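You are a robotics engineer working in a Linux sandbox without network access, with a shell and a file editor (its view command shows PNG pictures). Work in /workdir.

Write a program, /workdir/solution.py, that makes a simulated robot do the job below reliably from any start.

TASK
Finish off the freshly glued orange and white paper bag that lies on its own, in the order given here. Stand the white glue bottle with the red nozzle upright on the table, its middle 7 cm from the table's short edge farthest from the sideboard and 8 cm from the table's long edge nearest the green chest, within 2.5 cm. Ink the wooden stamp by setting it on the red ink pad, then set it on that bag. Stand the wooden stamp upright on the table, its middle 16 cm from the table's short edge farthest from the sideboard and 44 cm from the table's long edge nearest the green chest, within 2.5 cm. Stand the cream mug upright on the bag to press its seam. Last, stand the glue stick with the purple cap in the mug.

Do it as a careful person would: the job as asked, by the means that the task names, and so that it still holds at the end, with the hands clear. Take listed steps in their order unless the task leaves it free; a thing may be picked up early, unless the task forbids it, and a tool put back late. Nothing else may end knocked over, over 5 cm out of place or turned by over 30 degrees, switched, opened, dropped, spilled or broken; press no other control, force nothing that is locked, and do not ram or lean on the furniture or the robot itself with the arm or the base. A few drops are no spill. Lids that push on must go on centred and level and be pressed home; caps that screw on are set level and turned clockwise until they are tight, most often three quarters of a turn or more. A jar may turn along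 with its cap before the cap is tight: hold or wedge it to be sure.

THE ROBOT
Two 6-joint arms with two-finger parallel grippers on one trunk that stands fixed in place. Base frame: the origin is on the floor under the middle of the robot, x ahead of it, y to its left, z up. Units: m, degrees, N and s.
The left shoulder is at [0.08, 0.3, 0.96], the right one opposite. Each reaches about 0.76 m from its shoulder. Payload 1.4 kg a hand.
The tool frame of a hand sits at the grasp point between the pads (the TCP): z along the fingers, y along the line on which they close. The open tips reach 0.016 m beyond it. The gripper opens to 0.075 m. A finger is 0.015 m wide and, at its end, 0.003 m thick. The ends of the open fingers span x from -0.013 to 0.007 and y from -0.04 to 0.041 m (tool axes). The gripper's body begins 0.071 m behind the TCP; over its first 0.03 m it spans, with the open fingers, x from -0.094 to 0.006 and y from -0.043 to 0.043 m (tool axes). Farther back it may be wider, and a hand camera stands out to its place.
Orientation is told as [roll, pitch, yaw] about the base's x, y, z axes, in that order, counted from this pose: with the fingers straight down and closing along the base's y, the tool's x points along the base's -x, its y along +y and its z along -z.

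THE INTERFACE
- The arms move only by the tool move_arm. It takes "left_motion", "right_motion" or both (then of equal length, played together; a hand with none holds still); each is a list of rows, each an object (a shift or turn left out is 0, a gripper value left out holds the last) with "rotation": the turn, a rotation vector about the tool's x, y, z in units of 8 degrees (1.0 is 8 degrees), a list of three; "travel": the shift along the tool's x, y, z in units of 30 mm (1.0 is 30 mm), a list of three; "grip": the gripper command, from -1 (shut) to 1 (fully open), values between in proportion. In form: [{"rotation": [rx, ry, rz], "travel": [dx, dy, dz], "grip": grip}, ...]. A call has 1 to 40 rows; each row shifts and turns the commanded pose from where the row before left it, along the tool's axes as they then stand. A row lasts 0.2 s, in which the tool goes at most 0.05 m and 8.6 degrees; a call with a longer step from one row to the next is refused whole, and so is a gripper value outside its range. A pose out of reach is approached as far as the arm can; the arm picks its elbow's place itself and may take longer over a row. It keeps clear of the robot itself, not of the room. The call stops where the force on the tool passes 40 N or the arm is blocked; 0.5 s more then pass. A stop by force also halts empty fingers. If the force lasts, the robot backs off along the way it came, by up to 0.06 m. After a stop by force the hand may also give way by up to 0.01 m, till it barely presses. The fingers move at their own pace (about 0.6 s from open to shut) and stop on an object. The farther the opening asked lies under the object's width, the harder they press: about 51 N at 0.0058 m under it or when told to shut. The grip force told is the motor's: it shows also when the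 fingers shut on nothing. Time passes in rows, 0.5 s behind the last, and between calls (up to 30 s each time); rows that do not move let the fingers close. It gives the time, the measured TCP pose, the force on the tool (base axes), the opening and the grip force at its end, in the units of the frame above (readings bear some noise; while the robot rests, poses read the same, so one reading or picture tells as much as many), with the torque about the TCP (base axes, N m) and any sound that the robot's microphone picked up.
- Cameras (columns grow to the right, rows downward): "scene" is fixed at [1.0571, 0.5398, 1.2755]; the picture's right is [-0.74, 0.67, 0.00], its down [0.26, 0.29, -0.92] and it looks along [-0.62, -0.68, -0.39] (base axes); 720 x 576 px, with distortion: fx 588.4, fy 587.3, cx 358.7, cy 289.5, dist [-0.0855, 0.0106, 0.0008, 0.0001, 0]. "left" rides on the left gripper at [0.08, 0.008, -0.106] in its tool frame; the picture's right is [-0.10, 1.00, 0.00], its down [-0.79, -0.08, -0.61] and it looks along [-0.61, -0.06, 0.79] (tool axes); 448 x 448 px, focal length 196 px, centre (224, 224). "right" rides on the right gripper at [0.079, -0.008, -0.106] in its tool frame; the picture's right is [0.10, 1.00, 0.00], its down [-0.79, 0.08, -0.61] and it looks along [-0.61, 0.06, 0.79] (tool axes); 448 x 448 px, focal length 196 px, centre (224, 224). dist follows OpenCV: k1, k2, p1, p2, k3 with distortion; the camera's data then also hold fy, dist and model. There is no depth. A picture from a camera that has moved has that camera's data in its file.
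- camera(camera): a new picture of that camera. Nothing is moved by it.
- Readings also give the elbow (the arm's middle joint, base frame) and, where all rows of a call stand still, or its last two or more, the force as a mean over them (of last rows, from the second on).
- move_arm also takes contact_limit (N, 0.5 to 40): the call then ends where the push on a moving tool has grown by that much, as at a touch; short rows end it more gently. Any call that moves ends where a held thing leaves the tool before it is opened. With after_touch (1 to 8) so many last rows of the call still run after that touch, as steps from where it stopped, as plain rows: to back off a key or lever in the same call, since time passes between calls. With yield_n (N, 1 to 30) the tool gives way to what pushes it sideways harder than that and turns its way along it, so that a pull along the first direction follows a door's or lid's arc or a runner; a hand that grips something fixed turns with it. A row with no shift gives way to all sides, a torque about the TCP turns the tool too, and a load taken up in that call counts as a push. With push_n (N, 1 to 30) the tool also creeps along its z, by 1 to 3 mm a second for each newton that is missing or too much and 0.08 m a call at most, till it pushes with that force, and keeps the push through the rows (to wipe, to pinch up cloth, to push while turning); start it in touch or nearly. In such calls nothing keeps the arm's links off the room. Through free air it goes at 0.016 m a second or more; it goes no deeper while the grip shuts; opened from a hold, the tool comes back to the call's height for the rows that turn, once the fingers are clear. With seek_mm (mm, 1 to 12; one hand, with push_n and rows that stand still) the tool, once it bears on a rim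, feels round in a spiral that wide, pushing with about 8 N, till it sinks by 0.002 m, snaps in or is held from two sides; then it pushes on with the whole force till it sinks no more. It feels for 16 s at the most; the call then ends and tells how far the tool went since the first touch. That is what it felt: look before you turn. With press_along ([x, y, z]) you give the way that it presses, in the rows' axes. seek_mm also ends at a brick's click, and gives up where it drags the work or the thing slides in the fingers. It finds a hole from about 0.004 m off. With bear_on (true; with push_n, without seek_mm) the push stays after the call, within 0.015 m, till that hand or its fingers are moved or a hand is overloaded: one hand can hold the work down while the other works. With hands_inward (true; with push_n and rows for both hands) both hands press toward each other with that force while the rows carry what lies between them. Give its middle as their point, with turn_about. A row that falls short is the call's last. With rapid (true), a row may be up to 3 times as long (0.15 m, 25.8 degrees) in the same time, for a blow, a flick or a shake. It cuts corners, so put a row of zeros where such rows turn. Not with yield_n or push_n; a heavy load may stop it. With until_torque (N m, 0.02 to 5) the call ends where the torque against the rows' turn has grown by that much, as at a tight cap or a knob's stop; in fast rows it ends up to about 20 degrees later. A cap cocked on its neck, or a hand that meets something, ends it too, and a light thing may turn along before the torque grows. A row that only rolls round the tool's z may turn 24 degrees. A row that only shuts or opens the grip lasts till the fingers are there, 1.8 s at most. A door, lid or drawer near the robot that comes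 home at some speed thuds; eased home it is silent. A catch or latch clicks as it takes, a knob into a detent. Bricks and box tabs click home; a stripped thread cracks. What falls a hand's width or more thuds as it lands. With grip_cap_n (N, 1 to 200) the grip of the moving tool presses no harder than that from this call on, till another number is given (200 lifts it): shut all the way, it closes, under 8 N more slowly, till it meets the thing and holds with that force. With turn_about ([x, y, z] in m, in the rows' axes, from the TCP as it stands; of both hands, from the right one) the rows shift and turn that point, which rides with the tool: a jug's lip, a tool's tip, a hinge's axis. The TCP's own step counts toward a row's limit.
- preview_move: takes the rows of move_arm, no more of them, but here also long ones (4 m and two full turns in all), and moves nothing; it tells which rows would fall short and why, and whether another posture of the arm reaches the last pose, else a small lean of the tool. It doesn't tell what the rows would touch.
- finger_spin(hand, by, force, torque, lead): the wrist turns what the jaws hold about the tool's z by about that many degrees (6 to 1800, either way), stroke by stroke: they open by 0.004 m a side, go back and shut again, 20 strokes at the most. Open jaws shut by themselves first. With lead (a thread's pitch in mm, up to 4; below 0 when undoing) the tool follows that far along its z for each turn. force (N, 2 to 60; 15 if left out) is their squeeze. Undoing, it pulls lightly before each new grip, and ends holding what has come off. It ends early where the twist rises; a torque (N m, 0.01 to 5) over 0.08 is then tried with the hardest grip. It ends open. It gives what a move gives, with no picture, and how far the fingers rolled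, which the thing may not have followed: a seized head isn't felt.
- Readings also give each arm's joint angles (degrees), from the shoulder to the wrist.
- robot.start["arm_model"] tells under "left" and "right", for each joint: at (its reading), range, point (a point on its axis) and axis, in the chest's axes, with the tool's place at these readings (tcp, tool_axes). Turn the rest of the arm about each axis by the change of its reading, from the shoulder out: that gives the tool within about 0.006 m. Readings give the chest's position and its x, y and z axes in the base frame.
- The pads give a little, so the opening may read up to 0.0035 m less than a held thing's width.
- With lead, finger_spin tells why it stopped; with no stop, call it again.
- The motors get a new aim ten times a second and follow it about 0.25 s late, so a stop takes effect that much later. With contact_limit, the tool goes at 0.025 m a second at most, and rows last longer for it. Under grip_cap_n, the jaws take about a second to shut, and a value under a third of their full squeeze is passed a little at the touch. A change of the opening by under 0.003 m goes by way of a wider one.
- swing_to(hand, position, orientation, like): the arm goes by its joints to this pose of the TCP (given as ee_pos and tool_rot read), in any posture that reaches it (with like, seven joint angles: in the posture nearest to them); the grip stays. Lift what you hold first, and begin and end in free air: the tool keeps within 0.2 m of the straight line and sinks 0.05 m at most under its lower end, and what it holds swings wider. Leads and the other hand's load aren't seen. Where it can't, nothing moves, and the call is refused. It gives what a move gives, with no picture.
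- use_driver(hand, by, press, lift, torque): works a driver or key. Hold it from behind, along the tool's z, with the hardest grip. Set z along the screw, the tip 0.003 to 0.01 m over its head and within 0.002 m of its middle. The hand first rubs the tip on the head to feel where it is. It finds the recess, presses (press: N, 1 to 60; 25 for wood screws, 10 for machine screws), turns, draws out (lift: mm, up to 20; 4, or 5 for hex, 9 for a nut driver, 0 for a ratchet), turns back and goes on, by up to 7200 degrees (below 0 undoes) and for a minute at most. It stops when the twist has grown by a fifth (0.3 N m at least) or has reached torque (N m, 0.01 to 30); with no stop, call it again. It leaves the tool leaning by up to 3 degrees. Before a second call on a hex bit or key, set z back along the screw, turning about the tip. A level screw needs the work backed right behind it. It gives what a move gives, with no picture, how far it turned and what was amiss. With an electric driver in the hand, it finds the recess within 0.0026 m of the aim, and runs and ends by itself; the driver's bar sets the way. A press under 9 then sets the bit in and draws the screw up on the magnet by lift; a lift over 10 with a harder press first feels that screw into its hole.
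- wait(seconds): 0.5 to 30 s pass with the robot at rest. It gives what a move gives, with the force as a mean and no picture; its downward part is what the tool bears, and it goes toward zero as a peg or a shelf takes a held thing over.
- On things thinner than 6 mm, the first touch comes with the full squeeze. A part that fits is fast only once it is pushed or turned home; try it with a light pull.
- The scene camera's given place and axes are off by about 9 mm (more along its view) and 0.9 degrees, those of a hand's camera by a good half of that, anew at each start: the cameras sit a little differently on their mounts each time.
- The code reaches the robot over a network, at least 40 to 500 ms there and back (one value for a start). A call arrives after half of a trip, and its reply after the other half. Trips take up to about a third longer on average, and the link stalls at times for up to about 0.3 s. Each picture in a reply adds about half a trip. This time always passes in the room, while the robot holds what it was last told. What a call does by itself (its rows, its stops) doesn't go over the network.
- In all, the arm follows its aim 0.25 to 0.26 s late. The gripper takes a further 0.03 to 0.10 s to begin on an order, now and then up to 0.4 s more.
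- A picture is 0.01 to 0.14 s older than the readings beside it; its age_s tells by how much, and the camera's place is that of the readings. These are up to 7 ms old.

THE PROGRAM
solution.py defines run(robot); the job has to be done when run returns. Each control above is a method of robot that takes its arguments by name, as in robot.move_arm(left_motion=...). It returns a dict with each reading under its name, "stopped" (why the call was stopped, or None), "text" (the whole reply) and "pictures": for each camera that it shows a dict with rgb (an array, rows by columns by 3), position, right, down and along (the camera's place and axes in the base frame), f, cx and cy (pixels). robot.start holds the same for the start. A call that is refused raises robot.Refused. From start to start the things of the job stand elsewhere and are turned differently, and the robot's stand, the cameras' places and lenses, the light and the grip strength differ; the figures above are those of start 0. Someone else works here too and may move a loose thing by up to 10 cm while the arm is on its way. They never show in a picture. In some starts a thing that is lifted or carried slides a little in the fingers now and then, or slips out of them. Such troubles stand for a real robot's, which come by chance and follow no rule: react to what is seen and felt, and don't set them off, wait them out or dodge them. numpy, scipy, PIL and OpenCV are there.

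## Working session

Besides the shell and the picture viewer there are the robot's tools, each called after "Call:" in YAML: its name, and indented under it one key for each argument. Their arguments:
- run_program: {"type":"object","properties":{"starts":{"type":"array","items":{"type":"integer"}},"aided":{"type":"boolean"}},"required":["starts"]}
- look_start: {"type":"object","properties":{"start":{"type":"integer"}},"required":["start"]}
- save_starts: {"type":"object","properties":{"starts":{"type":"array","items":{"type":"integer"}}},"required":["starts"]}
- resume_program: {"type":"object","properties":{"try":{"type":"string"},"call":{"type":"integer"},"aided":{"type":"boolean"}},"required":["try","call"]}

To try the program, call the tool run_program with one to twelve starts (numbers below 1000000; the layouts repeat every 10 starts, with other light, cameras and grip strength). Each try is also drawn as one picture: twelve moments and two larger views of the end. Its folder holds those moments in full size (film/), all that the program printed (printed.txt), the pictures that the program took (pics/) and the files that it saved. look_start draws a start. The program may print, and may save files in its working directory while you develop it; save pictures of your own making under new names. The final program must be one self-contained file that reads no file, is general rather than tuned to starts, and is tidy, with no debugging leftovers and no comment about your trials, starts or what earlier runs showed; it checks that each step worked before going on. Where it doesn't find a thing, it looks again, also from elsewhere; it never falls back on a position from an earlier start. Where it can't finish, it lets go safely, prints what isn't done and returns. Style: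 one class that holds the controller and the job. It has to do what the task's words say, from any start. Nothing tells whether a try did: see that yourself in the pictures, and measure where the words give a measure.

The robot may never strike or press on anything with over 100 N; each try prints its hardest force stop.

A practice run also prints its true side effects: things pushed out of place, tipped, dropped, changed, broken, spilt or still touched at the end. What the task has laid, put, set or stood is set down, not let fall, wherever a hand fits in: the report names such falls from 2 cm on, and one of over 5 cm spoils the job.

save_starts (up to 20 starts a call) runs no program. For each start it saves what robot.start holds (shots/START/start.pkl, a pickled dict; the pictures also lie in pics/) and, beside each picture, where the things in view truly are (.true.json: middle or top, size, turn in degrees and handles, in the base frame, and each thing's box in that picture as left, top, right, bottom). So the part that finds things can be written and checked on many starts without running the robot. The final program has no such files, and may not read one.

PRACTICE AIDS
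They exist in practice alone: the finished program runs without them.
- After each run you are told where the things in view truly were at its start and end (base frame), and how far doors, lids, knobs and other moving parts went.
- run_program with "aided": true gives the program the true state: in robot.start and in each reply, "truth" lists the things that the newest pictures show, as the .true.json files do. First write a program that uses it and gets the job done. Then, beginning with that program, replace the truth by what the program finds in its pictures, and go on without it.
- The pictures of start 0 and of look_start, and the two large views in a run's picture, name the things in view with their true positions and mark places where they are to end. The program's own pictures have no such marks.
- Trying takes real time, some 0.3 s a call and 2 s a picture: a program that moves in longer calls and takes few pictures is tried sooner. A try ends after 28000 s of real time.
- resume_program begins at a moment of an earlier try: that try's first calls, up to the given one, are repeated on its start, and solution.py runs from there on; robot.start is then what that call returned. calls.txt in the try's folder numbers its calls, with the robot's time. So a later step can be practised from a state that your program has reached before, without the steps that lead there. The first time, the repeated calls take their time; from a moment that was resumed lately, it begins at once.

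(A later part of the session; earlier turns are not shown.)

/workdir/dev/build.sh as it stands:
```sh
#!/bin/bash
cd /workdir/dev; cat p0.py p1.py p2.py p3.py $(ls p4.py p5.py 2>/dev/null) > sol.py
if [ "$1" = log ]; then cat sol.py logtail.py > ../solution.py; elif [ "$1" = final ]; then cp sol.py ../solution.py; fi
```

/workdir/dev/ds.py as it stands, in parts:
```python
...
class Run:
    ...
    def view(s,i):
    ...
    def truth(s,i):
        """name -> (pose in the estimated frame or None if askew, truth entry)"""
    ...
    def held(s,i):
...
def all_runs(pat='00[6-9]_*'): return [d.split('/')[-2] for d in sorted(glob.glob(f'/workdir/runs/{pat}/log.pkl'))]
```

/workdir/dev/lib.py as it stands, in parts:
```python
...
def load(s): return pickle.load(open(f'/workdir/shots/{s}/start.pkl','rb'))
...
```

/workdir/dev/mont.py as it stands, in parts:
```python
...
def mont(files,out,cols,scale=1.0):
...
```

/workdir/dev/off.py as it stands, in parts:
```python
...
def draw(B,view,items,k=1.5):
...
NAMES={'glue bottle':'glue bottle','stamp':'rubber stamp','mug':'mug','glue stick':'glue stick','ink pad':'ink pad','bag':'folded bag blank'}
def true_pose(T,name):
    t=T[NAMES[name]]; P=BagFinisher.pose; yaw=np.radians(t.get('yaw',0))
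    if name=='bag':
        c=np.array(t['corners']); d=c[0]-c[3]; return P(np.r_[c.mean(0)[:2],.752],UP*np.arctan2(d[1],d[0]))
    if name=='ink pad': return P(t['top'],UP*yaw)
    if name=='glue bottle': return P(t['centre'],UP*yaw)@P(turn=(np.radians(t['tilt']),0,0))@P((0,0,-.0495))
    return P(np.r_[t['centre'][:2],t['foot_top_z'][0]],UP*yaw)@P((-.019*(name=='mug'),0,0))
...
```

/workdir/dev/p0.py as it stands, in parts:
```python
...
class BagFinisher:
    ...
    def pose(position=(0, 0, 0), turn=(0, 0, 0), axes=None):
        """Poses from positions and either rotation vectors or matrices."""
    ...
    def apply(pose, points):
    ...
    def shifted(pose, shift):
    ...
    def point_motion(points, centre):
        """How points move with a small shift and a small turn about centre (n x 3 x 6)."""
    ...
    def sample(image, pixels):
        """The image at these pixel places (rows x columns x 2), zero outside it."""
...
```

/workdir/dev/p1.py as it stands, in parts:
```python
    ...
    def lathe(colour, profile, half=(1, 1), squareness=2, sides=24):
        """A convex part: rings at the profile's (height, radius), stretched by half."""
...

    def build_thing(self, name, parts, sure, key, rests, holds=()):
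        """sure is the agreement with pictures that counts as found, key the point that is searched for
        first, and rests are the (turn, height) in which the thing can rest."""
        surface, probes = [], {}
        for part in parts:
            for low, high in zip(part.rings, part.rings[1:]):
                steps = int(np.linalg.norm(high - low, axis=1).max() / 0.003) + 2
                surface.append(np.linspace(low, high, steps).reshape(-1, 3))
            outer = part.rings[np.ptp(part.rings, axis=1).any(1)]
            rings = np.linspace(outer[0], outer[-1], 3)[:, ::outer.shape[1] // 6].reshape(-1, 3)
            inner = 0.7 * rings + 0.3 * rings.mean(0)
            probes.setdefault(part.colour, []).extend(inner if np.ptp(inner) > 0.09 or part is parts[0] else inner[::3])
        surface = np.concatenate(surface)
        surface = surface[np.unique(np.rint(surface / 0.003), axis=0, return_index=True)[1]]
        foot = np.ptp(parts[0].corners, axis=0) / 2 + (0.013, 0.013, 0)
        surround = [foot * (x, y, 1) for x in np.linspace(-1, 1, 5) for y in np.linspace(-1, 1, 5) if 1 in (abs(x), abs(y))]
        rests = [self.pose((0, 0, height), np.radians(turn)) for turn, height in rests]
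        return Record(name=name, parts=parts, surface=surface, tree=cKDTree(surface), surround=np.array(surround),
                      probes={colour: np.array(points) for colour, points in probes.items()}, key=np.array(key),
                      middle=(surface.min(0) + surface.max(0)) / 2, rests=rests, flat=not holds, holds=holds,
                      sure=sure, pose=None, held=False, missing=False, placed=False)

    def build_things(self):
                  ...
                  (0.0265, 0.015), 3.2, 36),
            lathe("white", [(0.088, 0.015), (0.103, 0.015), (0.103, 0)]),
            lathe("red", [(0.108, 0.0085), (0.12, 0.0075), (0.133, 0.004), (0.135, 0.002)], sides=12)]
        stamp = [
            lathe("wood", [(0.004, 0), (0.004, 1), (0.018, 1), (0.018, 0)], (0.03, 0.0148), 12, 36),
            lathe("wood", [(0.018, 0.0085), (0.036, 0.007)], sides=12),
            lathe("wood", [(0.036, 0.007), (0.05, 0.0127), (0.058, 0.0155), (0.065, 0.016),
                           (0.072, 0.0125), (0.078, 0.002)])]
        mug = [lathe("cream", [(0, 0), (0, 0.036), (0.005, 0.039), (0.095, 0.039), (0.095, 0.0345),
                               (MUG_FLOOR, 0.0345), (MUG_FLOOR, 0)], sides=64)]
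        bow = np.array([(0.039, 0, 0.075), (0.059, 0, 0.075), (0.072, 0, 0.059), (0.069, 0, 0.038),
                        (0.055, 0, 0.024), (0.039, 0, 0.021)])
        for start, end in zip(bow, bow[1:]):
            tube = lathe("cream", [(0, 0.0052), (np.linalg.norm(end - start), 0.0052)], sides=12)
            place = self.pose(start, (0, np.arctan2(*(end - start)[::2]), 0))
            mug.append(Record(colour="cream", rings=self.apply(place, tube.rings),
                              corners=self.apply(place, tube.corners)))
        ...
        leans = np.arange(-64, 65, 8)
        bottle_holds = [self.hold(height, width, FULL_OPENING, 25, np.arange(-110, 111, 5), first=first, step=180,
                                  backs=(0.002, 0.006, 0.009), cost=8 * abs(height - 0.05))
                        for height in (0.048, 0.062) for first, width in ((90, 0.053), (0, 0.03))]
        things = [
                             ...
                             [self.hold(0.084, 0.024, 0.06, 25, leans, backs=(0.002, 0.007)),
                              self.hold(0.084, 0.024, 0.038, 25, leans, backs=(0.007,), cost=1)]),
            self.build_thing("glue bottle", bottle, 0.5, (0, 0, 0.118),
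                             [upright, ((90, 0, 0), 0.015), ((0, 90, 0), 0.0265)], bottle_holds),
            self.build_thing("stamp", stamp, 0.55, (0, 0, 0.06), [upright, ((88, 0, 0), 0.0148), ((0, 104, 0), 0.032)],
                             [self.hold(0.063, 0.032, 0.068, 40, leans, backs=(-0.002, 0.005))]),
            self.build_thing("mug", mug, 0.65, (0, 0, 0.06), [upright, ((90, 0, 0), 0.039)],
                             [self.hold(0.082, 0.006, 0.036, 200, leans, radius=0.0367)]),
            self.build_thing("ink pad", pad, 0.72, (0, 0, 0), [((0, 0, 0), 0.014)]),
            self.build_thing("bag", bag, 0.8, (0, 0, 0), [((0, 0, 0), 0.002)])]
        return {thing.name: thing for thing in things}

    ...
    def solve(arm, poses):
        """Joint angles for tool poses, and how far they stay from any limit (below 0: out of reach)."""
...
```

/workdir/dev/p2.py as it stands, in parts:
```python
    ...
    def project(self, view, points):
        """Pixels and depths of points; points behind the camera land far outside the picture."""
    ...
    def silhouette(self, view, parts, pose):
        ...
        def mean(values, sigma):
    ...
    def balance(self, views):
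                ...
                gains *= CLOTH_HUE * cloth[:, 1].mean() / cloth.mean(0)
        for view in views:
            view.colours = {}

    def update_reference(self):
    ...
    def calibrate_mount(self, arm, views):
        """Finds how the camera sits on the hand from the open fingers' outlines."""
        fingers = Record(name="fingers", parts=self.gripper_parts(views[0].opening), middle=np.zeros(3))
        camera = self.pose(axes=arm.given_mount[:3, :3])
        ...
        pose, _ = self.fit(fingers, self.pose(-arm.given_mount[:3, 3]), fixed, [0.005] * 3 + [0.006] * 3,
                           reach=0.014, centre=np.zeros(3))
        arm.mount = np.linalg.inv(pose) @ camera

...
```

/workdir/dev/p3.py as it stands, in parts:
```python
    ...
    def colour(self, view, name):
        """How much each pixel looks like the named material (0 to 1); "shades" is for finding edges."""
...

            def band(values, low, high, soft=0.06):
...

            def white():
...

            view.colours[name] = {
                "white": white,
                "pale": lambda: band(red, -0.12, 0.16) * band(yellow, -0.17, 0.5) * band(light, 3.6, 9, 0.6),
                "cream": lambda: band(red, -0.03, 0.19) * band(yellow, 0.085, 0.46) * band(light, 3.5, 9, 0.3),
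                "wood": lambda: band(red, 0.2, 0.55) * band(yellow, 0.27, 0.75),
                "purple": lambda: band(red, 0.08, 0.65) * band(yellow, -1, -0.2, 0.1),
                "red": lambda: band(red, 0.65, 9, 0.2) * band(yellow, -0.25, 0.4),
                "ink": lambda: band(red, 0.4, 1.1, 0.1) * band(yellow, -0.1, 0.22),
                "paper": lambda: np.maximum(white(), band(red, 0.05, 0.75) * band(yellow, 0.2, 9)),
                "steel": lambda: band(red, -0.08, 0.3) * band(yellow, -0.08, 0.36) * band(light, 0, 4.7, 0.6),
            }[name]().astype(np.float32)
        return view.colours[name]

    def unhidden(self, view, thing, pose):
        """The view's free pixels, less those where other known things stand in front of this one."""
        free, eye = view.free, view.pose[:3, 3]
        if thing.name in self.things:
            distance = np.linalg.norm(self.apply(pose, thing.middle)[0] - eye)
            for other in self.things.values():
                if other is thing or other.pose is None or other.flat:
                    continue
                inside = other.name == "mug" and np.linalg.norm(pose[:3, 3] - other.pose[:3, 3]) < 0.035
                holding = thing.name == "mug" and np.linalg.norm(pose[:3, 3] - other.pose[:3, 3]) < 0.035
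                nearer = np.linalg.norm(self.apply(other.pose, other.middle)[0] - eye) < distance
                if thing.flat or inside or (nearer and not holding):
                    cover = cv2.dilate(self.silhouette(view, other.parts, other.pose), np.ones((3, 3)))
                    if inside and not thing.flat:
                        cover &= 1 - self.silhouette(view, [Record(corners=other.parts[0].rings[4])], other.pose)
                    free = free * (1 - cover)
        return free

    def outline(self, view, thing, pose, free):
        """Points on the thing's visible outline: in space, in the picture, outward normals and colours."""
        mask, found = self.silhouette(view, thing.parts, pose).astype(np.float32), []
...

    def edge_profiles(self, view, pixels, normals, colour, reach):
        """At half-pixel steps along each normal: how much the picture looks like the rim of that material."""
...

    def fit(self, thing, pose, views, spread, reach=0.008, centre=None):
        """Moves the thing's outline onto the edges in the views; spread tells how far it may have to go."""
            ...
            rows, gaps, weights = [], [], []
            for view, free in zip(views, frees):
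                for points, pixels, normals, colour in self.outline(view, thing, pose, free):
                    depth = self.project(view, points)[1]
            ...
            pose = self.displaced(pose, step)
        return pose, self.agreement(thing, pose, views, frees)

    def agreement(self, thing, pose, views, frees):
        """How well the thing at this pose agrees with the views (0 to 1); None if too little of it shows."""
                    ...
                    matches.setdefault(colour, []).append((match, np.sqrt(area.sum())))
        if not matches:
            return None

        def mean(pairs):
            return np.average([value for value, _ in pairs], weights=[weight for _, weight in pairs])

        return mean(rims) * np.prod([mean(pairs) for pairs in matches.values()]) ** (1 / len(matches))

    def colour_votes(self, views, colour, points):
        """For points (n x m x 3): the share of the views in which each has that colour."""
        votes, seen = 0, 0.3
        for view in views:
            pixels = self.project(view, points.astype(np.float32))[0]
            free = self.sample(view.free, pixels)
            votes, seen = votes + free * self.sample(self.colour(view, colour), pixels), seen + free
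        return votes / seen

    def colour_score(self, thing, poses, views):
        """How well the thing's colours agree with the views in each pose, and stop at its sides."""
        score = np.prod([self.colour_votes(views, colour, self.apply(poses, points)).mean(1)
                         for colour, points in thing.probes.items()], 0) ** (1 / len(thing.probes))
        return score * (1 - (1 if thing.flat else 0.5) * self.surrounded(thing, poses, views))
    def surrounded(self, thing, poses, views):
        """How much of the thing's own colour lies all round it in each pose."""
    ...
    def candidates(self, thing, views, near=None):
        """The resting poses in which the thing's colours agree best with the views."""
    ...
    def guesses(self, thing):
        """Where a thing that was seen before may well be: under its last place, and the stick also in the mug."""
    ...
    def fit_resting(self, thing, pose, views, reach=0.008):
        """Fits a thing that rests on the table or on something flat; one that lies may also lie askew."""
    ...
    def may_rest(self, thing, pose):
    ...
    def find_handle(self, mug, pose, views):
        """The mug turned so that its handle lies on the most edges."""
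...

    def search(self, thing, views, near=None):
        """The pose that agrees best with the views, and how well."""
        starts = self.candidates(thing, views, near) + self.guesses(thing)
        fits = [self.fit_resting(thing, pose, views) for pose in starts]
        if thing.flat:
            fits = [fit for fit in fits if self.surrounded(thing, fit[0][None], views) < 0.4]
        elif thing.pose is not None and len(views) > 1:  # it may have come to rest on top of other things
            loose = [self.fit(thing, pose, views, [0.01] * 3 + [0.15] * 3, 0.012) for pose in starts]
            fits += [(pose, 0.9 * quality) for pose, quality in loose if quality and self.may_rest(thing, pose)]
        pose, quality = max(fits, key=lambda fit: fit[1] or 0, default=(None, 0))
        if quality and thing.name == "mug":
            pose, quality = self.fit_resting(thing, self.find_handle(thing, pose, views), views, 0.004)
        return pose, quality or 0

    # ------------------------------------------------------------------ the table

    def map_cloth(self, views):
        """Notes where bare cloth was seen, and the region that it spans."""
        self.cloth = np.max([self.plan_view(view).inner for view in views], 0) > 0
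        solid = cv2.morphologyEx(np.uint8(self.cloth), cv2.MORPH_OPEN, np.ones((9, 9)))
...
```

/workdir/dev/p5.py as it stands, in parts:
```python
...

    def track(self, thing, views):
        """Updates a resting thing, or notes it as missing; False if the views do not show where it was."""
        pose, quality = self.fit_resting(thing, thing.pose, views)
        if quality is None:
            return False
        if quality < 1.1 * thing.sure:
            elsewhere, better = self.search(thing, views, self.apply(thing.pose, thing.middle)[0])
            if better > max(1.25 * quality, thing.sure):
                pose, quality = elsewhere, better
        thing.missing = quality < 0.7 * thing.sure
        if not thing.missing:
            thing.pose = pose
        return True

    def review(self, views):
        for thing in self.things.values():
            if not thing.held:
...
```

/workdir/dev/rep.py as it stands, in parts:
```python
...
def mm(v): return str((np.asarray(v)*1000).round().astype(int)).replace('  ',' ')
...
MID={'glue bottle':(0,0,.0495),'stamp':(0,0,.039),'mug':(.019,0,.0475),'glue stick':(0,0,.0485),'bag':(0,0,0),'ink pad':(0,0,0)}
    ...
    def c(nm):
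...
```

```bash
cd /workdir/dev && cat > ed.py <<'E'
def sub(f,a,b):
    f='/workdir/dev/'+f; s=open(f).read(); assert s.count(a)==1,(f,s.count(a),a); open(f,'w').write(s.replace(a,b))
def between(f,a,b,new):
    """replace from the start of a up to (not including) b"""
    f='/workdir/dev/'+f; s=open(f).read(); i=s.index(a); j=s.index(b,i+1) if b else len(s); open(f,'w').write(s[:i]+new+s[j:])
E
python - <<'E'
from ed import *
between('p3.py','                "white": white,','            }[name]','''                "white": white,
                "pale": lambda: band(red, -0.07, 0.19) * band(yellow, -0.14, 0.4) * band(light, 3.6, 9, 0.6),
                "cream": lambda: band(red, 0, 0.19) * band(yellow, 0.1, 0.44) * band(light, 3.5, 9, 0.3),
                "wood": lambda: band(red, 0.18, 0.53) * band(yellow, 0.25, 0.76),
                "purple": lambda: band(red, 0.08, 0.65) * band(yellow, -1, -0.2, 0.1),
                "red": lambda: band(red, 0.65, 9, 0.2) * band(yellow, -0.25, 0.4),
                "ink": lambda: band(red, 0.29, 1.5, 0.1) * band(yellow, -0.04, 0.21),
                "paper": lambda: np.maximum(white(), band(red, 0.05, 0.75) * band(yellow, 0.2, 9)),
                "steel": lambda: band(red, -0.08, 0.3) * band(yellow, -0.08, 0.36) * band(light, 0, 4.7, 0.6),
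''')
between('p3.py','    def unhidden(','    def outline(','''    def unhidden(self, view, thing, pose):
        """The view's free pixels, less the thing's labels and where other known things stand in front of it."""
        eye = view.pose[:3, 3]
        own_eye = self.apply(np.linalg.inv(pose), eye)[0]
        labels = [label for label in thing.labels if (own_eye - label.corners[0]) @ label.facing > 0]
        hidden = self.silhouette(view, labels, pose)
        distance = np.linalg.norm(own_eye - thing.middle)
        for other in self.things.values() if thing.name in self.things else ():
            if other is thing or other.pose is None or other.flat or other.missing:
                continue
            nested = "mug" in (thing.name, other.name) and np.linalg.norm((pose - other.pose)[:3, 3]) < 0.035
            nearer = np.linalg.norm(self.apply(other.pose, other.middle)[0] - eye) < distance
            if thing.flat or (other.name == "mug" if nested else nearer):
                cover = cv2.dilate(self.silhouette(view, other.parts, other.pose), np.ones((3, 3)))
                if nested and not thing.flat:
                    cover &= 1 - self.silhouette(view, [Record(corners=other.parts[0].rings[4])], other.pose)
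                hidden |= cover
        return view.free * (1 - hidden)

''')
sub('p3.py','return pose, self.agreement(thing, pose, views, frees)','return pose, self.agreement(thing, pose, views)')
sub('p3.py','def agreement(self, thing, pose, views, frees):','def agreement(self, thing, pose, views):')
sub('p3.py','''        for view, free in zip(views, frees):
            edges = [''','''        for view in views:
            free = self.unhidden(view, thing, pose)
            edges = [''')
sub('p2.py','middle=np.zeros(3))','middle=np.zeros(3), labels=())')
sub('p1.py','def build_thing(self, name, parts, sure, key, rests, holds=()):','def build_thing(self, name, parts, sure, key, rests, holds=(), labels=()):')
sub('p1.py','sure=sure, pose=None','labels=labels, sure=sure, pose=None')
sub('p1.py','''        mug = [lathe("cream"''','''        stamp_labels = [Record(corners=np.array(list(itertools.product((-0.026, 0.026), [side], (0.003, 0.0165)))),
                               facing=np.array([0, side, 0])) for side in (-0.015, 0.015)]
        mug = [lathe("cream"''')
sub('p1.py','backs=(-0.002, 0.005))]),','backs=(-0.002, 0.005))], stamp_labels),')
E
./build.sh; cat > t13.py <<'E'
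from ds import *
# per-view quality of resting things fitted from the truth, with how much of them shows
rows=[]
for run in sys.argv[1:] or all_runs():
    R=Run(run); B=R.B
    for i in R.idx[::2]+R.idx[1::6]:
        v=R.view(i); T=R.truth(i); h=R.held(i)
        for k,t in B.things.items(): t.pose=T[k][0] if T[k][0] is not None and k!=h else R.vn[i]['poses'][k]
        for k,t in B.things.items():
            if T[k][0] is None or k==h or not(k in('bag','ink pad') or T[k][1]['foot_top_z'][0]<.766 or k=='glue bottle' and T[k][1]['tilt']>80): continue
            P,q=B.fit_resting(t,t.pose,[v])
            if q is None: continue
            n=sum(len(o[0]) for o in B.outline(v,t,P,B.unhidden(v,t,P)))
            pts=B.apply(P,t.surface[::5]); px=B.project(v,pts)[0]; sh=B.sample(B.unhidden(v,t,P),px[None]).mean()
            rows.append((run,i,k,v.cam,q,n,sh,np.linalg.norm((P-t.pose)[:3,3]),np.linalg.norm(v.pose[:3,3]-P[:3,3]),v.matched))
pickle.dump(rows,open('/tmp/t13.pkl','wb'))
np.set_printoptions(precision=2)
for k in NAMES:
    print(k)
    for nm,f in (('n<25',lambda r:r[5]<25),('share<.4',lambda r:r[5]>=25 and r[6]<.4),('share<.7',lambda r:r[5]>=25 and .4<=r[6]<.7),('rest hand',lambda r:r[5]>=25 and r[6]>=.7 and r[3]!='scene'),('rest scene',lambda r:r[5]>=25 and r[6]>=.7 and r[3]=='scene')):
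        x=[r for r in rows if r[2]==k and f(r)]
        if x: print('  ',nm,len(x),'q',np.percentile([r[4] for r in x],[0,3,10,50]),'err',mm(np.percentile([r[7] for r in x],[50,90,100])))
E
export OMP_NUM_THREADS=1 OPENBLAS_NUM_THREADS=1; time timeout 550 python t13.py
```

```text
glue bottle
   n<25 7 q [0.   0.05 0.17 0.86] err [3 5 5]
   share<.4 2 q [0.7  0.7  0.71 0.75] err [5 6 6]
   share<.7 9 q [0.69 0.69 0.7  0.87] err [ 5 10 11]
   rest hand 42 q [0.57 0.61 0.67 0.78] err [2 4 8]
   rest scene 103 q [0.   0.45 0.73 0.94] err [ 8 10 12]
stamp
   n<25 8 q [0.46 0.47 0.5  0.83] err [3 5 9]
   share<.4 2 q [0.74 0.75 0.75 0.81] err [2 2 3]
   share<.7 6 q [0.66 0.67 0.68 0.84] err [3 3 3]
   rest hand 104 q [0.4  0.71 0.78 0.88] err [3 5 7]
   rest scene 113 q [0.75 0.79 0.8  0.89] err [2 4 5]
mug
   n<25 13 q [0.62 0.63 0.64 0.8 ] err [ 2 5 10]
   share<.4 13 q [0.53 0.55 0.58 0.74] err [3 4 7]
   share<.7 17 q [0.56 0.6  0.66 0.8 ] err [4 6 9]
   rest hand 45 q [0.65 0.66 0.68 0.85] err [ 3 6 14]
   rest scene 123 q [0.63 0.7  0.9  0.93] err [ 3 7 13]
glue stick
   n<25 7 q [0.04 0.12 0.3  0.68] err [3 5 6]
   share<.4 5 q [0.45 0.46 0.47 0.79] err [4 5 6]
   share<.7 8 q [0.04 0.12 0.29 0.77] err [3 5 7]
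   rest hand 60 q [0.45 0.47 0.66 0.82] err [ 2 5 10]
   rest scene 110 q [0.6  0.65 0.75 0.83] err [4 8 9]
ink pad
   n<25 13 q [0.   0.   0.06 0.87] err [3 6 7]
   share<.4 21 q [0.62 0.71 0.84 0.98] err [3 3 4]
   share<.7 59 q [0.25 0.82 0.86 0.96] err [2 4 5]
   rest hand 57 q [0.   0.1  0.6  0.96] err [ 3 4 13]
   rest scene 119 q [0.9  0.93 0.93 0.95] err [2 3 4]
bag
   n<25 7 q [0.9  0.91 0.93 0.99] err [2 4 4]
   share<.4 36 q [0.14 0.22 0.33 0.98] err [3 6 8]
   share<.7 62 q [0.11 0.15 0.3  0.68] err [ 3 9 12]
   rest hand 24 q [0.26 0.28 0.41 0.99] err [2 4 4]
   rest scene 98 q [0.45 0.47 0.63 0.99] err [ 3 6 12]
real	0m49.104s
user	0m48.588s
sys	0m0.727s
```

```bash
cd /workdir/dev && cat > t14.py <<'E'
from ds import *
rows=pickle.load(open('/tmp/t13.pkl','rb')); pick=[]
for k,m in (('glue bottle',3),('ink pad',3),('bag',6),('glue stick',2),('stamp',1)):
    x=sorted([r for r in rows if r[2]==k and r[5]>=25 and r[6]>.5],key=lambda r:r[4]); pick+=x[:2*m:2]
ims={}
for run in {r[0] for r in pick}:
    R=Run(run); B=R.B
    for r in pick:
        if r[0]!=run: continue
        i,k=r[1:3]; v=R.view(i); T=R.truth(i); h=R.held(i)
        for n,t in B.things.items(): t.pose=T[n][0] if T[n][0] is not None and n!=h else R.vn[i]['poses'][n]
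        t=B.things[k]; P,q=B.fit_resting(t,t.pose,[v]); px=B.project(v,B.apply(P,t.surface[::5]))[0]; px=np.clip(px,0,v.rgb.shape[1::-1]); c=(px.min(0)+px.max(0))/2; z=max(200/np.ptp(px,axis=0).max(),.7); z=min(z,4)
        im=draw(B,v,[(t,P)],z); m=cv2.resize(np.uint8(255*np.dstack([B.colour(v,t.parts[0].colour),B.colour(v,t.parts[-1].colour),1-B.unhidden(v,t,P)])),None,fx=z,fy=z)
        x,y=np.int32(np.clip(c*z-140,0,np.array(im.shape[1::-1])-280)); a=im[y:y+280,x:x+280].copy(); cv2.putText(a,f'{run[-3:]} {i} q{q:.2f}',(4,18),0,.6,(255,255,0),2); ims[r]=[a,m[y:y+280,x:x+280]]
mont([x for r in pick for x in ims[r]],'a.png',6)
E
export OMP_NUM_THREADS=1 OPENBLAS_NUM_THREADS=1; timeout 550 python t14.py
```

```text
(no output)
```

View /workdir/dev/a.png

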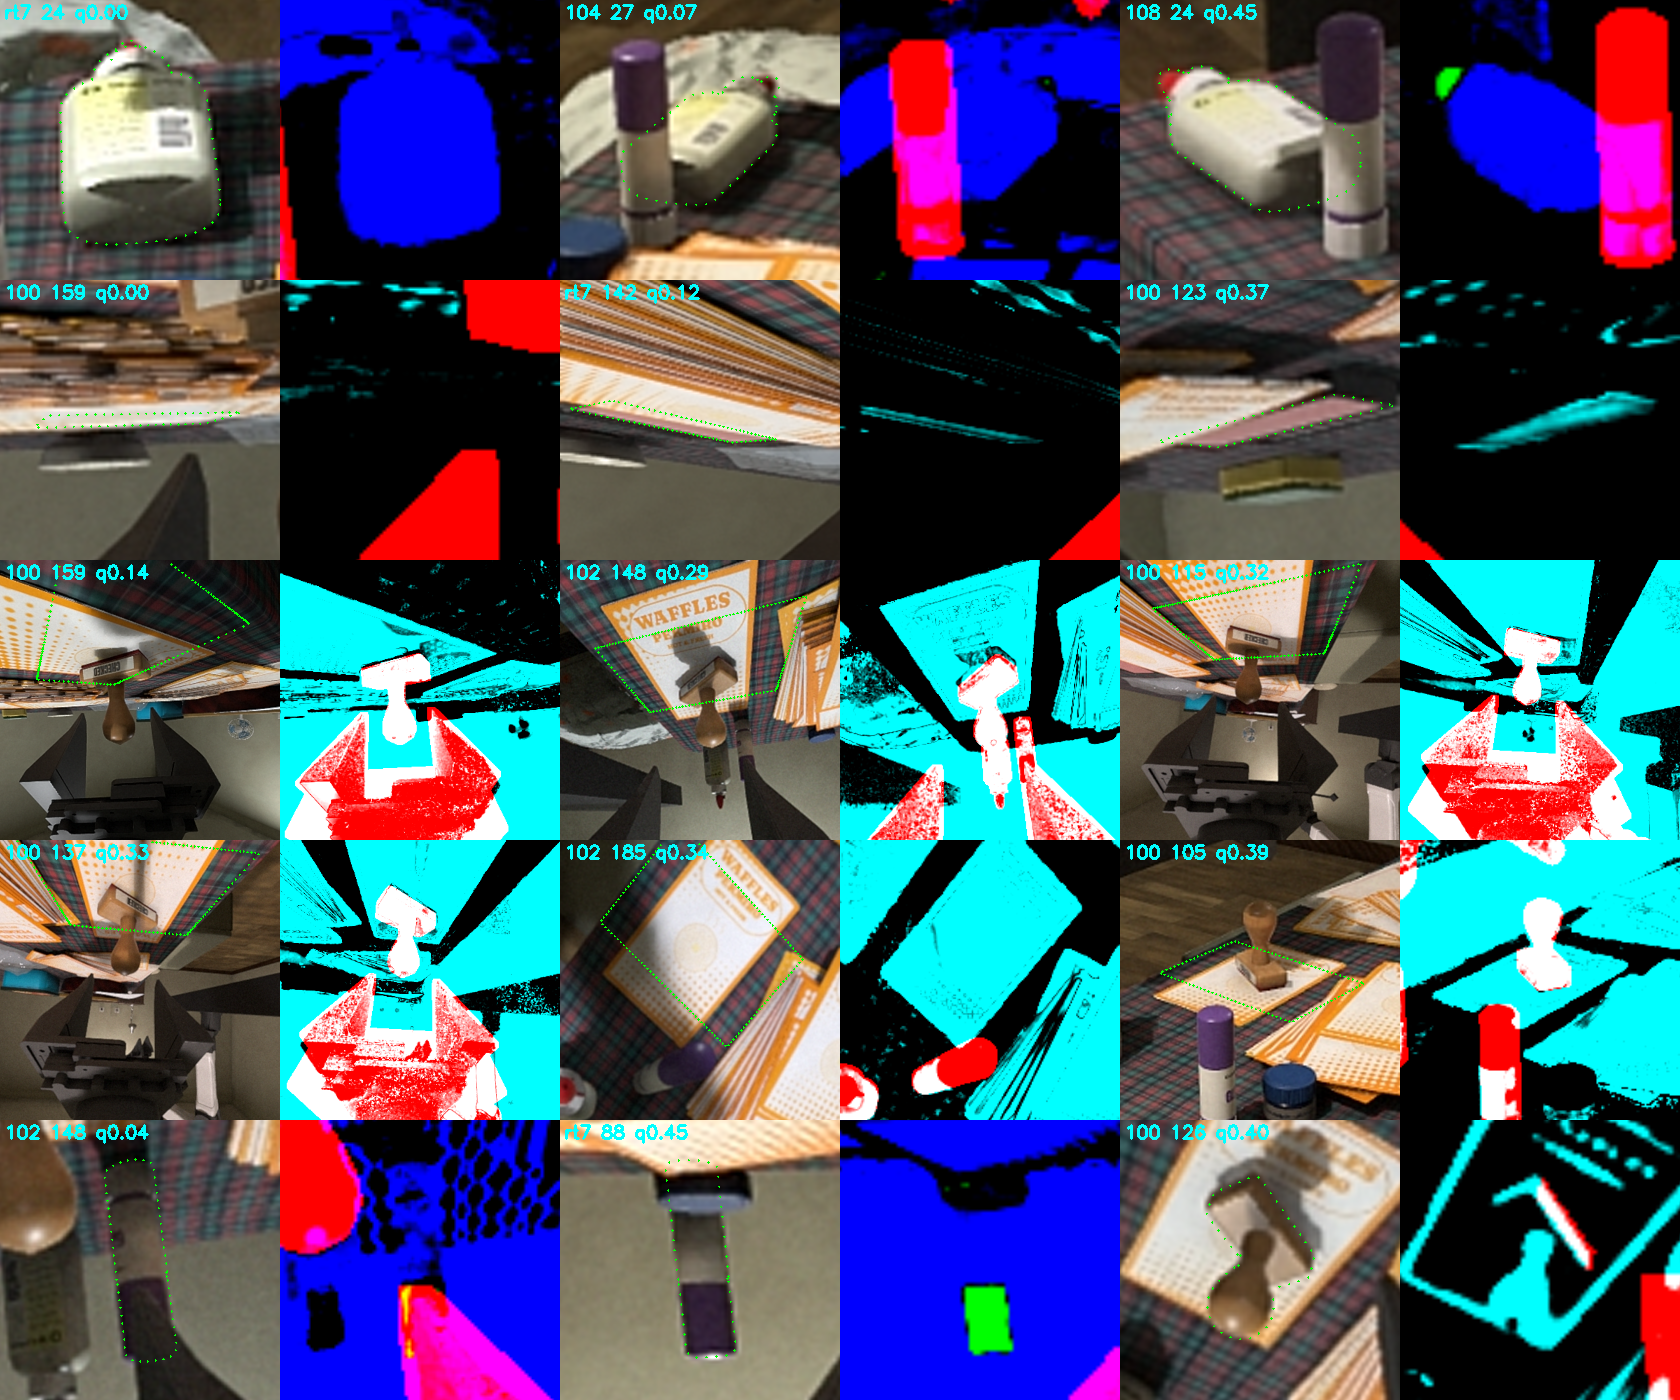

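```bash
cd /workdir/dev && python - <<'E'
from ed import *
sub('off.py',"c=np.array(t['corners']); d=c[0]-c[3];","c=np.array(t['corners']); d=max(c[0]-c[3],c[0]-c[1],key=np.linalg.norm);")
between('p3.py','        if not matches:\n','    def colour_votes(','''        if not matches:
            return None
        # A colour of which only a few pixels show counts for little.
        colours = [np.average(values + (0.6,), weights=weights + (2,))
                   for values, weights in (zip(*pairs) for pairs in matches.values())]
        return np.average(*np.transpose(rims)[:1], weights=np.transpose(rims)[1]) * np.prod(colours) ** (1 / len(colours))

    def shows(self, view, thing, pose):
        """Whether the view would show enough of the thing at this pose to judge by."""
        sight = view.pose[:3, 3] - pose[:3, 3]
        if thing.flat and sight[2] < 0.28 * np.linalg.norm(sight):
            return False
        pixels = self.project(view, self.apply(pose, thing.surface[::5]))[0]
        return self.sample(self.unhidden(view, thing, pose), pixels[None]).mean() > 0.3

    def confirmed(self, thing, pose, views):
        """Whether two views each show the thing at this pose; one alone cannot tell near from far."""
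        return sum(self.shows(view, thing, pose) and (self.agreement(thing, pose, [view]) or 0) > 0.75 * thing.sure
                   for view in views) >= 2

''')
sub('p3.py','''        return np.average(*np.transpose(rims)[:1], weights=np.transpose(rims)[1]) * np.prod(colours) ** (1 / len(colours))''','''        values, weights = zip(*rims)
        return np.average(values, weights=weights) * np.prod(colours) ** (1 / len(colours))''')
between('p3.py','    def search(self','    # ------------------------------------------------------------------ the table','''    def search(self, thing, views, near=None):
        """The confirmed pose that agrees best with the views, and how well; else the best hint, and 0."""
        starts = self.candidates(thing, views, near) + self.guesses(thing)
        fits = [self.fit_resting(thing, pose, views) for pose in starts]
        if thing.flat:
            fits = [fit for fit in fits if self.surrounded(thing, fit[0][None], views) < 0.4]
        elif thing.pose is not None and len(views) > 1:  # it may have come to rest on top of other things
            loose = [self.fit(thing, pose, views, [0.01] * 3 + [0.15] * 3, 0.012) for pose in starts]
            fits += [(pose, 0.9 * quality) for pose, quality in loose if quality and self.may_rest(thing, pose)]
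        fits = sorted((fit for fit in fits if fit[1]), key=lambda fit: -fit[1])
        for pose, quality in fits:
            if self.confirmed(thing, pose, views):
                if thing.name == "mug":
                    pose = self.fit(thing, self.find_handle(thing, pose, views), views,
                                    [0.003, 0.003, 0.001, 0.01, 0.01, 0.2], 0.004)[0]
                return pose, quality
        return fits[0][0] if fits else None, 0

''')
between('p5.py','    def track(self','    def review(','''    def track(self, thing, views):
        """Updates a resting thing, or notes it as missing; False if the views do not show where it was."""
        witnesses = [view for view in views if self.shows(view, thing, thing.pose)]
        pose, quality = self.fit_resting(thing, thing.pose, witnesses)
        if quality is None:
            return False
        if quality < 1.1 * thing.sure and len(views) > 1:
            elsewhere, better = self.search(thing, views, self.apply(thing.pose, thing.middle)[0])
            if better > max(1.25 * quality, 1.1 * thing.sure):
                pose, quality = elsewhere, better
        thing.missing = quality < 0.8 * thing.sure
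        if not thing.missing:
            thing.pose = pose
        return True

''')
E
./build.sh; cat > t15.py <<'E'
from ds import *
# tracking from the true place (should stay) and from a place 1.5-10 cm off (should follow or report missing)
rng=np.random.default_rng(1); rows=[]; part=int(sys.argv[1])
for run in sys.argv[2:] or all_runs():
    R=Run(run); B=R.B
    G=[[i-1,i] for i in R.idx if R.vn[i]['r']['cam']=='scene' and i-1 in R.vn]; used={j for g in G for j in g}; G+=[[i] for i in R.idx if i not in used]
    for g in G[part::4]:
        V=[R.view(i) for i in g]; i=g[-1]; T=R.truth(i); h=R.held(i)
        for k,t in B.things.items():
            if T[k][0] is None or k==h or not(k in('bag','ink pad') or T[k][1]['foot_top_z'][0]<.766 or k=='glue bottle' and T[k][1]['tilt']>80): continue
            for d in (0,rng.uniform(.015,.04),rng.uniform(.04,.1)):
                for n,x in B.things.items(): x.pose=T[n][0] if T[n][0] is not None and n!=h else R.vn[i]['poses'][n]; x.missing=False
                a=rng.uniform(0,7); t.pose=B.shifted(t.pose,d*np.array([np.cos(a),np.sin(a),0])); t0=time.time()
                q=B.fit_resting(t,t.pose,[v for v in V if B.shows(v,t,t.pose)])[1]; seen=B.track(t,V)
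                rows.append((run,i,k,len(g),d,q,seen,t.missing,np.linalg.norm(B.apply(t.pose,t.middle)-B.apply(T[k][0],t.middle)),time.time()-t0))
pickle.dump(rows,open(f'/tmp/t15_{part}.pkl','wb'))
E
cat > t15r.py <<'E'
from ds import *
np.set_printoptions(precision=2)
rows=[r for f in glob.glob('/tmp/t15_*.pkl') for r in pickle.load(open(f,'rb'))]
for k in NAMES:
    for nm,f in (('stay',lambda r:r[4]==0),('near',lambda r:0<r[4]<.04),('far',lambda r:r[4]>=.04)):
        x=[r for r in rows if r[2]==k and f(r) and r[6]]; bad=[r for r in x if not r[7] and r[8]>.013]
        print(k[-6:],nm,len(x),'missing',sum(r[7] for r in x),'wrong',len(bad),'q',np.percentile([r[5] for r in x],[0,3,10,50] if nm=='stay' else [50,90,100]),f't{np.mean([r[9] for r in x]):.1f}',[(r[0][-3:],r[1],r[3],round(float(r[5]),2),int(r[8]*1000)) for r in (bad+[r for r in x if r[7] and nm=='stay'])[:3]])
E
export OMP_NUM_THREADS=1 OPENBLAS_NUM_THREADS=1; rm -f /tmp/t15_*; time (timeout 570 python t15.py 0 & timeout 570 python t15.py 1; wait); python t15r.py
```

```text
bottle stay 108 missing 0 wrong 0 q [0.59 0.68 0.74 0.86] t0.1 []
bottle near 110 missing 54 wrong 13 q [0.19 0.9  0.94] t0.3 [('rt7', 217, 2, 0.66, 22), ('100', 113, 2, 0.89, 17), ('104', 121, 2, 0.4, 24)]
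bottle far 109 missing 77 wrong 5 q [0.03 0.17 0.58] t0.4 [('rt7', 105, 2, 0.44, 56), ('100', 200, 2, 0.49, 48), ('102', 277, 1, 0.58, 37)]
stamp stay 107 missing 0 wrong 0 q [0.47 0.66 0.78 0.87] t0.1 []
stamp near 107 missing 30 wrong 3 q [0.23 0.88 0.92] t0.4 [('104', 231, 2, 0.53, 18), ('108', 141, 2, 0.59, 16), ('100', 27, 1, 0.72, 40)]
stamp far 106 missing 45 wrong 0 q [0.04 0.15 0.3 ] t0.6 []
mug stay 112 missing 0 wrong 0 q [0.6  0.72 0.77 0.91] t0.1 []
mug near 109 missing 34 wrong 6 q [0.58 0.94 0.97] t0.4 [('rt7', 81, 2, 0.3, 17), ('102', 262, 2, 0.66, 23), ('108', 45, 2, 0.58, 28)]
mug far 112 missing 77 wrong 4 q [0.15 0.29 0.42] t0.7 [('rt7', 191, 2, 0.15, 32), ('104', 27, 2, 0.18, 38), ('rt7', 172, 2, 0.34, 33)]
 stick stay 108 missing 0 wrong 0 q [0.44 0.6  0.69 0.8 ] t0.1 []
 stick near 107 missing 51 wrong 8 q [0.13 0.77 0.85] t0.4 [('rt7', 24, 2, 0.56, 21), ('100', 130, 2, 0.45, 32), ('102', 178, 2, 0.63, 23)]
 stick far 113 missing 71 wrong 0 q [0.05 0.13 0.35] t0.4 []
nk pad stay 118 missing 0 wrong 0 q [0.82 0.87 0.91 0.94] t0.0 []
nk pad near 117 missing 34 wrong 8 q [0.44 0.93 0.97] t0.1 [('rt7', 191, 2, 0.59, 23), ('102', 93, 1, 0.63, 21), ('104', 27, 2, 0.67, 16)]
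nk pad far 117 missing 58 wrong 0 q [0.06 0.24 0.45] t0.1 []
bag stay 114 missing 0 wrong 0 q [0.95 0.96 0.96 0.98] t0.1 []
bag near 115 missing 33 wrong 17 q [0.68 0.98 0.99] t0.1 [('rt7', 64, 2, 0.72, 30), ('rt7', 81, 2, 0.95, 15), ('rt7', 191, 2, 0.66, 29)]
bag far 114 missing 66 wrong 5 q [0.37 0.58 0.79] t0.1 [('rt7', 81, 2, 0.79, 68), ('108', 63, 2, 0.75, 32), ('108', 83, 2, 0.64, 55)]
real	4m18.395s
user	8m23.701s
sys	0m2.867s
```

```bash
cd /workdir/dev && python - <<'E'
from ed import *
between('p3.py','    def fit(self','    def agreement(','''    def fit(self, thing, pose, views, spread, reach=0.008, frame=None):
        """Moves the thing's outline onto the edges in the views, and tells how well it then agrees with them.

        spread tells how far it may have to shift along and turn about the axes of frame.
        """
        frame = self.pose(pose[:3, 3]) if frame is None else frame
        start, spread, change = pose, np.array(spread), np.zeros(6)
        frees = [self.unhidden(view, thing, pose) for view in views]
        for distance in np.geomspace(reach, 0.0015, 6):
            pivot = self.apply(frame, change[:3])[0]
            edges = [self.nearest_edges(view, part, distance, pivot)
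                     for view, free in zip(views, frees) for part in self.outline(view, thing, pose, free)]
            if not edges:
                return start, None
            rows, gaps, weights, tolerance = map(np.concatenate, zip(*edges))
            rows, step = rows @ np.kron(np.eye(2), frame[:3, :3]), np.zeros(6)
            for widening in (3, 2, 1, 1, 1):
                trust = weights / (1 + ((gaps - rows @ step) / (widening * tolerance)) ** 2) ** 2 / tolerance ** 2
                step = np.linalg.solve(rows.T @ (rows * trust[:, None]) + np.diag(spread ** -2.0),
                                       rows.T @ (trust * gaps) - change / spread ** 2)
            change += step
            pose = frame @ self.pose(change[:3], change[3:]) @ np.linalg.inv(frame) @ start
        return pose, self.agreement(thing, pose, views)

''')
sub('p3.py','    def fit(self','''    def nearest_edges(self, view, part, distance, pivot):
        """For a part's outline points: how they move with the part, the gap to an edge, its weight and tolerance."""
        points, pixels, normals, colour = part
        span = int(np.clip(distance * view.focal[0] / np.median(self.project(view, points)[1]), 2, 24))
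        steps, profiles, contrast = self.edge_profiles(view, pixels, normals, colour, span)
        best = np.clip((profiles * np.exp(-0.5 * (steps / span) ** 2)).argmax(1), 2, len(steps) - 3)
        around = best[:, None] + np.arange(-2, 3)
        sharp = np.take_along_axis(contrast, around, 1) ** 3 + 1e-12
        slope = np.stack([((self.project(view, points + 1e-4 * axis)[0] - pixels) * normals).sum(1)
                          for axis in np.eye(3)], 1) / 1e-4
        return ((slope[:, None] @ self.point_motion(points, pivot))[:, 0], (steps[around] * sharp).sum(1) / sharp.sum(1),
                profiles[np.arange(len(best)), best] ** 2, np.full(len(best), 0.6 + 0.2 * span))

    def fit(self''')
sub('p2.py','reach=0.014, centre=np.zeros(3))','reach=0.014, frame=np.eye(4))')
between('p5.py','    def track(self','    def review(','''    def track(self, thing, views):
        """Notes whether a resting thing is missing from its place, which a close hand picture also corrects.

        False if the views do not show that place.
        """
        views = [view for view in views if self.shows(view, thing, thing.pose)]
        pose, quality = self.fit_resting(thing, thing.pose, views)
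        if quality is None:
            return False
        thing.missing = quality < thing.sure or np.linalg.norm((pose - thing.pose)[:3, 3]) > 0.016
        if not thing.missing and any(view.arm and np.linalg.norm((view.pose - pose)[:3, 3]) < 0.35 for view in views):
            thing.pose = pose
        return True

''')
sub('p1.py','bottle, 0.5,','bottle, 0.55,'); sub('p1.py','mug, 0.65,','mug, 0.62,'); sub('p1.py','pad, 0.72,','pad, 0.75,'); sub('p1.py','bag, 0.8,','bag, 0.86,')
E
./build.sh; cat > t16.py <<'E'
from ds import *
# in-hand fits of the logged check_load calls: variants against the truth
res={}
for run in all_runs():
    R=Run(run); B=R.B
    for j,n in enumerate(R.notes):
        if n['name']!='check_load': continue
        tv=[m for m in R.notes[:j] if m['name']=='take_view'][-2:]; h=tv[0]['r']['cam']; G=tv[0]['grasps'][h]; k=tv[0]['thing']
        if G is None or n['grasps'][h] is None: continue
        V=[R.view(m['n']-1) for m in tv]; t=B.things[k]; tr=R.truth(V[1].i)[k][1]
        for nm,x in B.things.items(): x.pose=n['poses'][nm]
        tool=V[0].origin; start=tool@np.linalg.inv(G); out=[]
        for nm,views,spread in (('old',None,None),('both',V,[.005,.002,.005,.04,.12,.06]),('hand',V[:1],[.005,.002,.005,.04,.12,.06])):
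            if views: P,q=B.fit(t,start,views,spread,.012,tool)
            else: P=tool@np.linalg.inv(n['grasps'][h]); q=B.agreement(t,P,V)
            e=B.apply(P,np.array(MID[k]))[0]-B.apply(R.G,np.array(tr['centre']))[0]; dt=np.degrees(np.arccos(min(P[2,2],1)))-tr['tilt']
            res.setdefault((k,nm),[]).append((np.linalg.norm(e[:2])*1000,abs(e[2])*1000,abs(dt),q or 0)); out.append(f'{nm} q{q or 0:.2f} {mm(e)} t{dt:.0f}')
        if max(res[k,nm][-1][2] for nm in('both','hand'))>3.5 or min(res[k,nm][-1][3] for nm in('both','hand'))<.6: print(run[-3:],n['n'],k,tr['tilt'],*out)
np.set_printoptions(precision=2)
for key,x in res.items(): x=np.array(x); print(key,len(x),'med',np.median(x,0),'max',x.max(0)[:3],'qmin',x[:,3].min().round(2))
E
export OMP_NUM_THREADS=1 OPENBLAS_NUM_THREADS=1; timeout 550 python t16.py
```

```text
Traceback (most recent call last):
  File "/workdir/dev/t16.py", line 10, in <module>
    V=[R.view(m['n']-1) for m in tv]; t=B.things[k]; tr=R.truth(V[1].i)[k][1]
                                        ~~~~~~~~^^^
KeyError: None
```

```bash
cd /workdir/dev && sed -i "s/k=tv\[0\]\['thing'\]/k=n['thing'] or tv[0]['thing']/; s/if G is None or n/if k is None or G is None or n/" t16.py; export OMP_NUM_THREADS=1 OPENBLAS_NUM_THREADS=1; timeout 550 python t16.py
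```

```text
100 94 stamp 0 old q0.89 [0 0 0] t4 both q0.89 [ 0 -1 0] t4 hand q0.87 [ 0 -1 -1] t3
102 39 glue bottle 89 old q0.54 [ 0 -1 1] t-0 both q0.55 [ 0 -1 2] t-1 hand q0.54 [0 0 3] t-0
102 44 glue bottle 1 old q0.47 [ 1 -2 1] t-1 both q0.47 [ 0 -1 1] t-1 hand q0.40 [ 2 -4 0] t1
102 242 mug 1 old q0.83 [ 0 -3 2] t-0 both q0.78 [-2 -3 1] t4 hand q0.83 [-4 -4 2] t2
102 269 glue stick 1 old q0.55 [-4 0 5] t0 both q0.58 [-3 0 3] t0 hand q0.77 [-4 0 4] t-1
108 84 glue bottle 90 old q0.64 [2 0 4] t-6 both q0.59 [2 0 3] t-2 hand q0.56 [3 0 3] t-1
108 88 glue bottle 5 old q0.77 [-2 -8 0] t7 both q0.57 [2 1 0] t0 hand q0.43 [1 0 1] t-1
('glue bottle', 'old') 14 med [2.34 1.02 0.73 0.78] max [8.37 4.23 7.17] qmin 0.47
('glue bottle', 'both') 14 med [2.1  1.01 0.59 0.77] max [2.87 3.02 2.07] qmin 0.47
('glue bottle', 'hand') 14 med [2.17 1.67 0.4  0.71] max [3.9  2.86 1.69] qmin 0.4
('stamp', 'old') 22 med [2.14 0.57 1.13 0.88] max [13.02  1.75 19.96] qmin 0.69
('stamp', 'both') 22 med [2.23 0.61 0.83 0.88] max [3.76 1.81 3.59] qmin 0.74
('stamp', 'hand') 22 med [2.43 0.75 1.06 0.87] max [3.97 2.13 3.17] qmin 0.71
('mug', 'old') 3 med [1.35 1.65 0.49 0.94] max [2.61 2.34 1.26] qmin 0.83
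('mug', 'both') 3 med [1.2  1.27 1.26 0.93] max [4.09 1.82 3.93] qmin 0.78
('mug', 'hand') 3 med [1.04 2.18 1.83 0.96] max [5.73 2.65 2.17] qmin 0.83
('glue stick', 'old') 5 med [1.9  0.7  0.44 0.84] max [4.31 4.73 0.6 ] qmin 0.55
('glue stick', 'both') 5 med [1.79 0.76 0.21 0.84] max [3.17 3.19 0.62] qmin 0.58
('glue stick', 'hand') 5 med [2.87 2.43 0.24 0.85] max [4.24 3.55 0.55] qmin 0.77
```

```bash
cd /workdir/dev && cat > t17.py <<'E'
from ds import *
ims=[]
for run,ns in (('007_start102',(39,44,242,269)),('007_start108',(84,88))):
    R=Run(run); B=R.B
    for j,n in enumerate(R.notes):
        if n['name']!='check_load' or n['n'] not in ns: continue
        tv=[m for m in R.notes[:j] if m['name']=='take_view'][-2:]; h=tv[0]['r']['cam']; G=tv[0]['grasps'][h]; k=n['thing']
        V=[R.view(m['n']-1) for m in tv]; t=B.things[k]
        for nm,x in B.things.items(): x.pose=n['poses'][nm]
        tool=V[0].origin; P,q=B.fit(t,tool@np.linalg.inv(G),V,[.005,.002,.005,.04,.12,.06],.012,tool)
        for v in V:
            px=B.project(v,B.apply(P,t.surface[::5]))[0]; px=np.clip(px,0,v.rgb.shape[1::-1]); c=(px.min(0)+px.max(0))/2; z=min(max(260/np.ptp(px,axis=0).max(),.7),4)
            m=cv2.resize(np.uint8(255*np.dstack([B.colour(v,t.parts[0].colour),B.colour(v,t.parts[-1].colour),1-B.unhidden(v,t,P)])),None,fx=z,fy=z); q=B.agreement(t,P,[v]); v.rgb=np.uint8(255*(v.rgb/255.)**.7); im=draw(B,v,[(t,P)],z)
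            x,y=np.int32(np.clip(c*z-150,0,np.array(im.shape[1::-1])-300)); a=im[y:y+300,x:x+300].copy(); cv2.putText(a,f'{run[-3:]} {v.i} q{q or 0:.2f}',(4,18),0,.6,(255,255,0),2); ims+=[a]+[m[y:y+300,x:x+300]]*(v.cam!='scene')
mont(ims,'a.png',6)
E
export OMP_NUM_THREADS=1 OPENBLAS_NUM_THREADS=1; timeout 550 python t17.py
```

```text
(no output)
```

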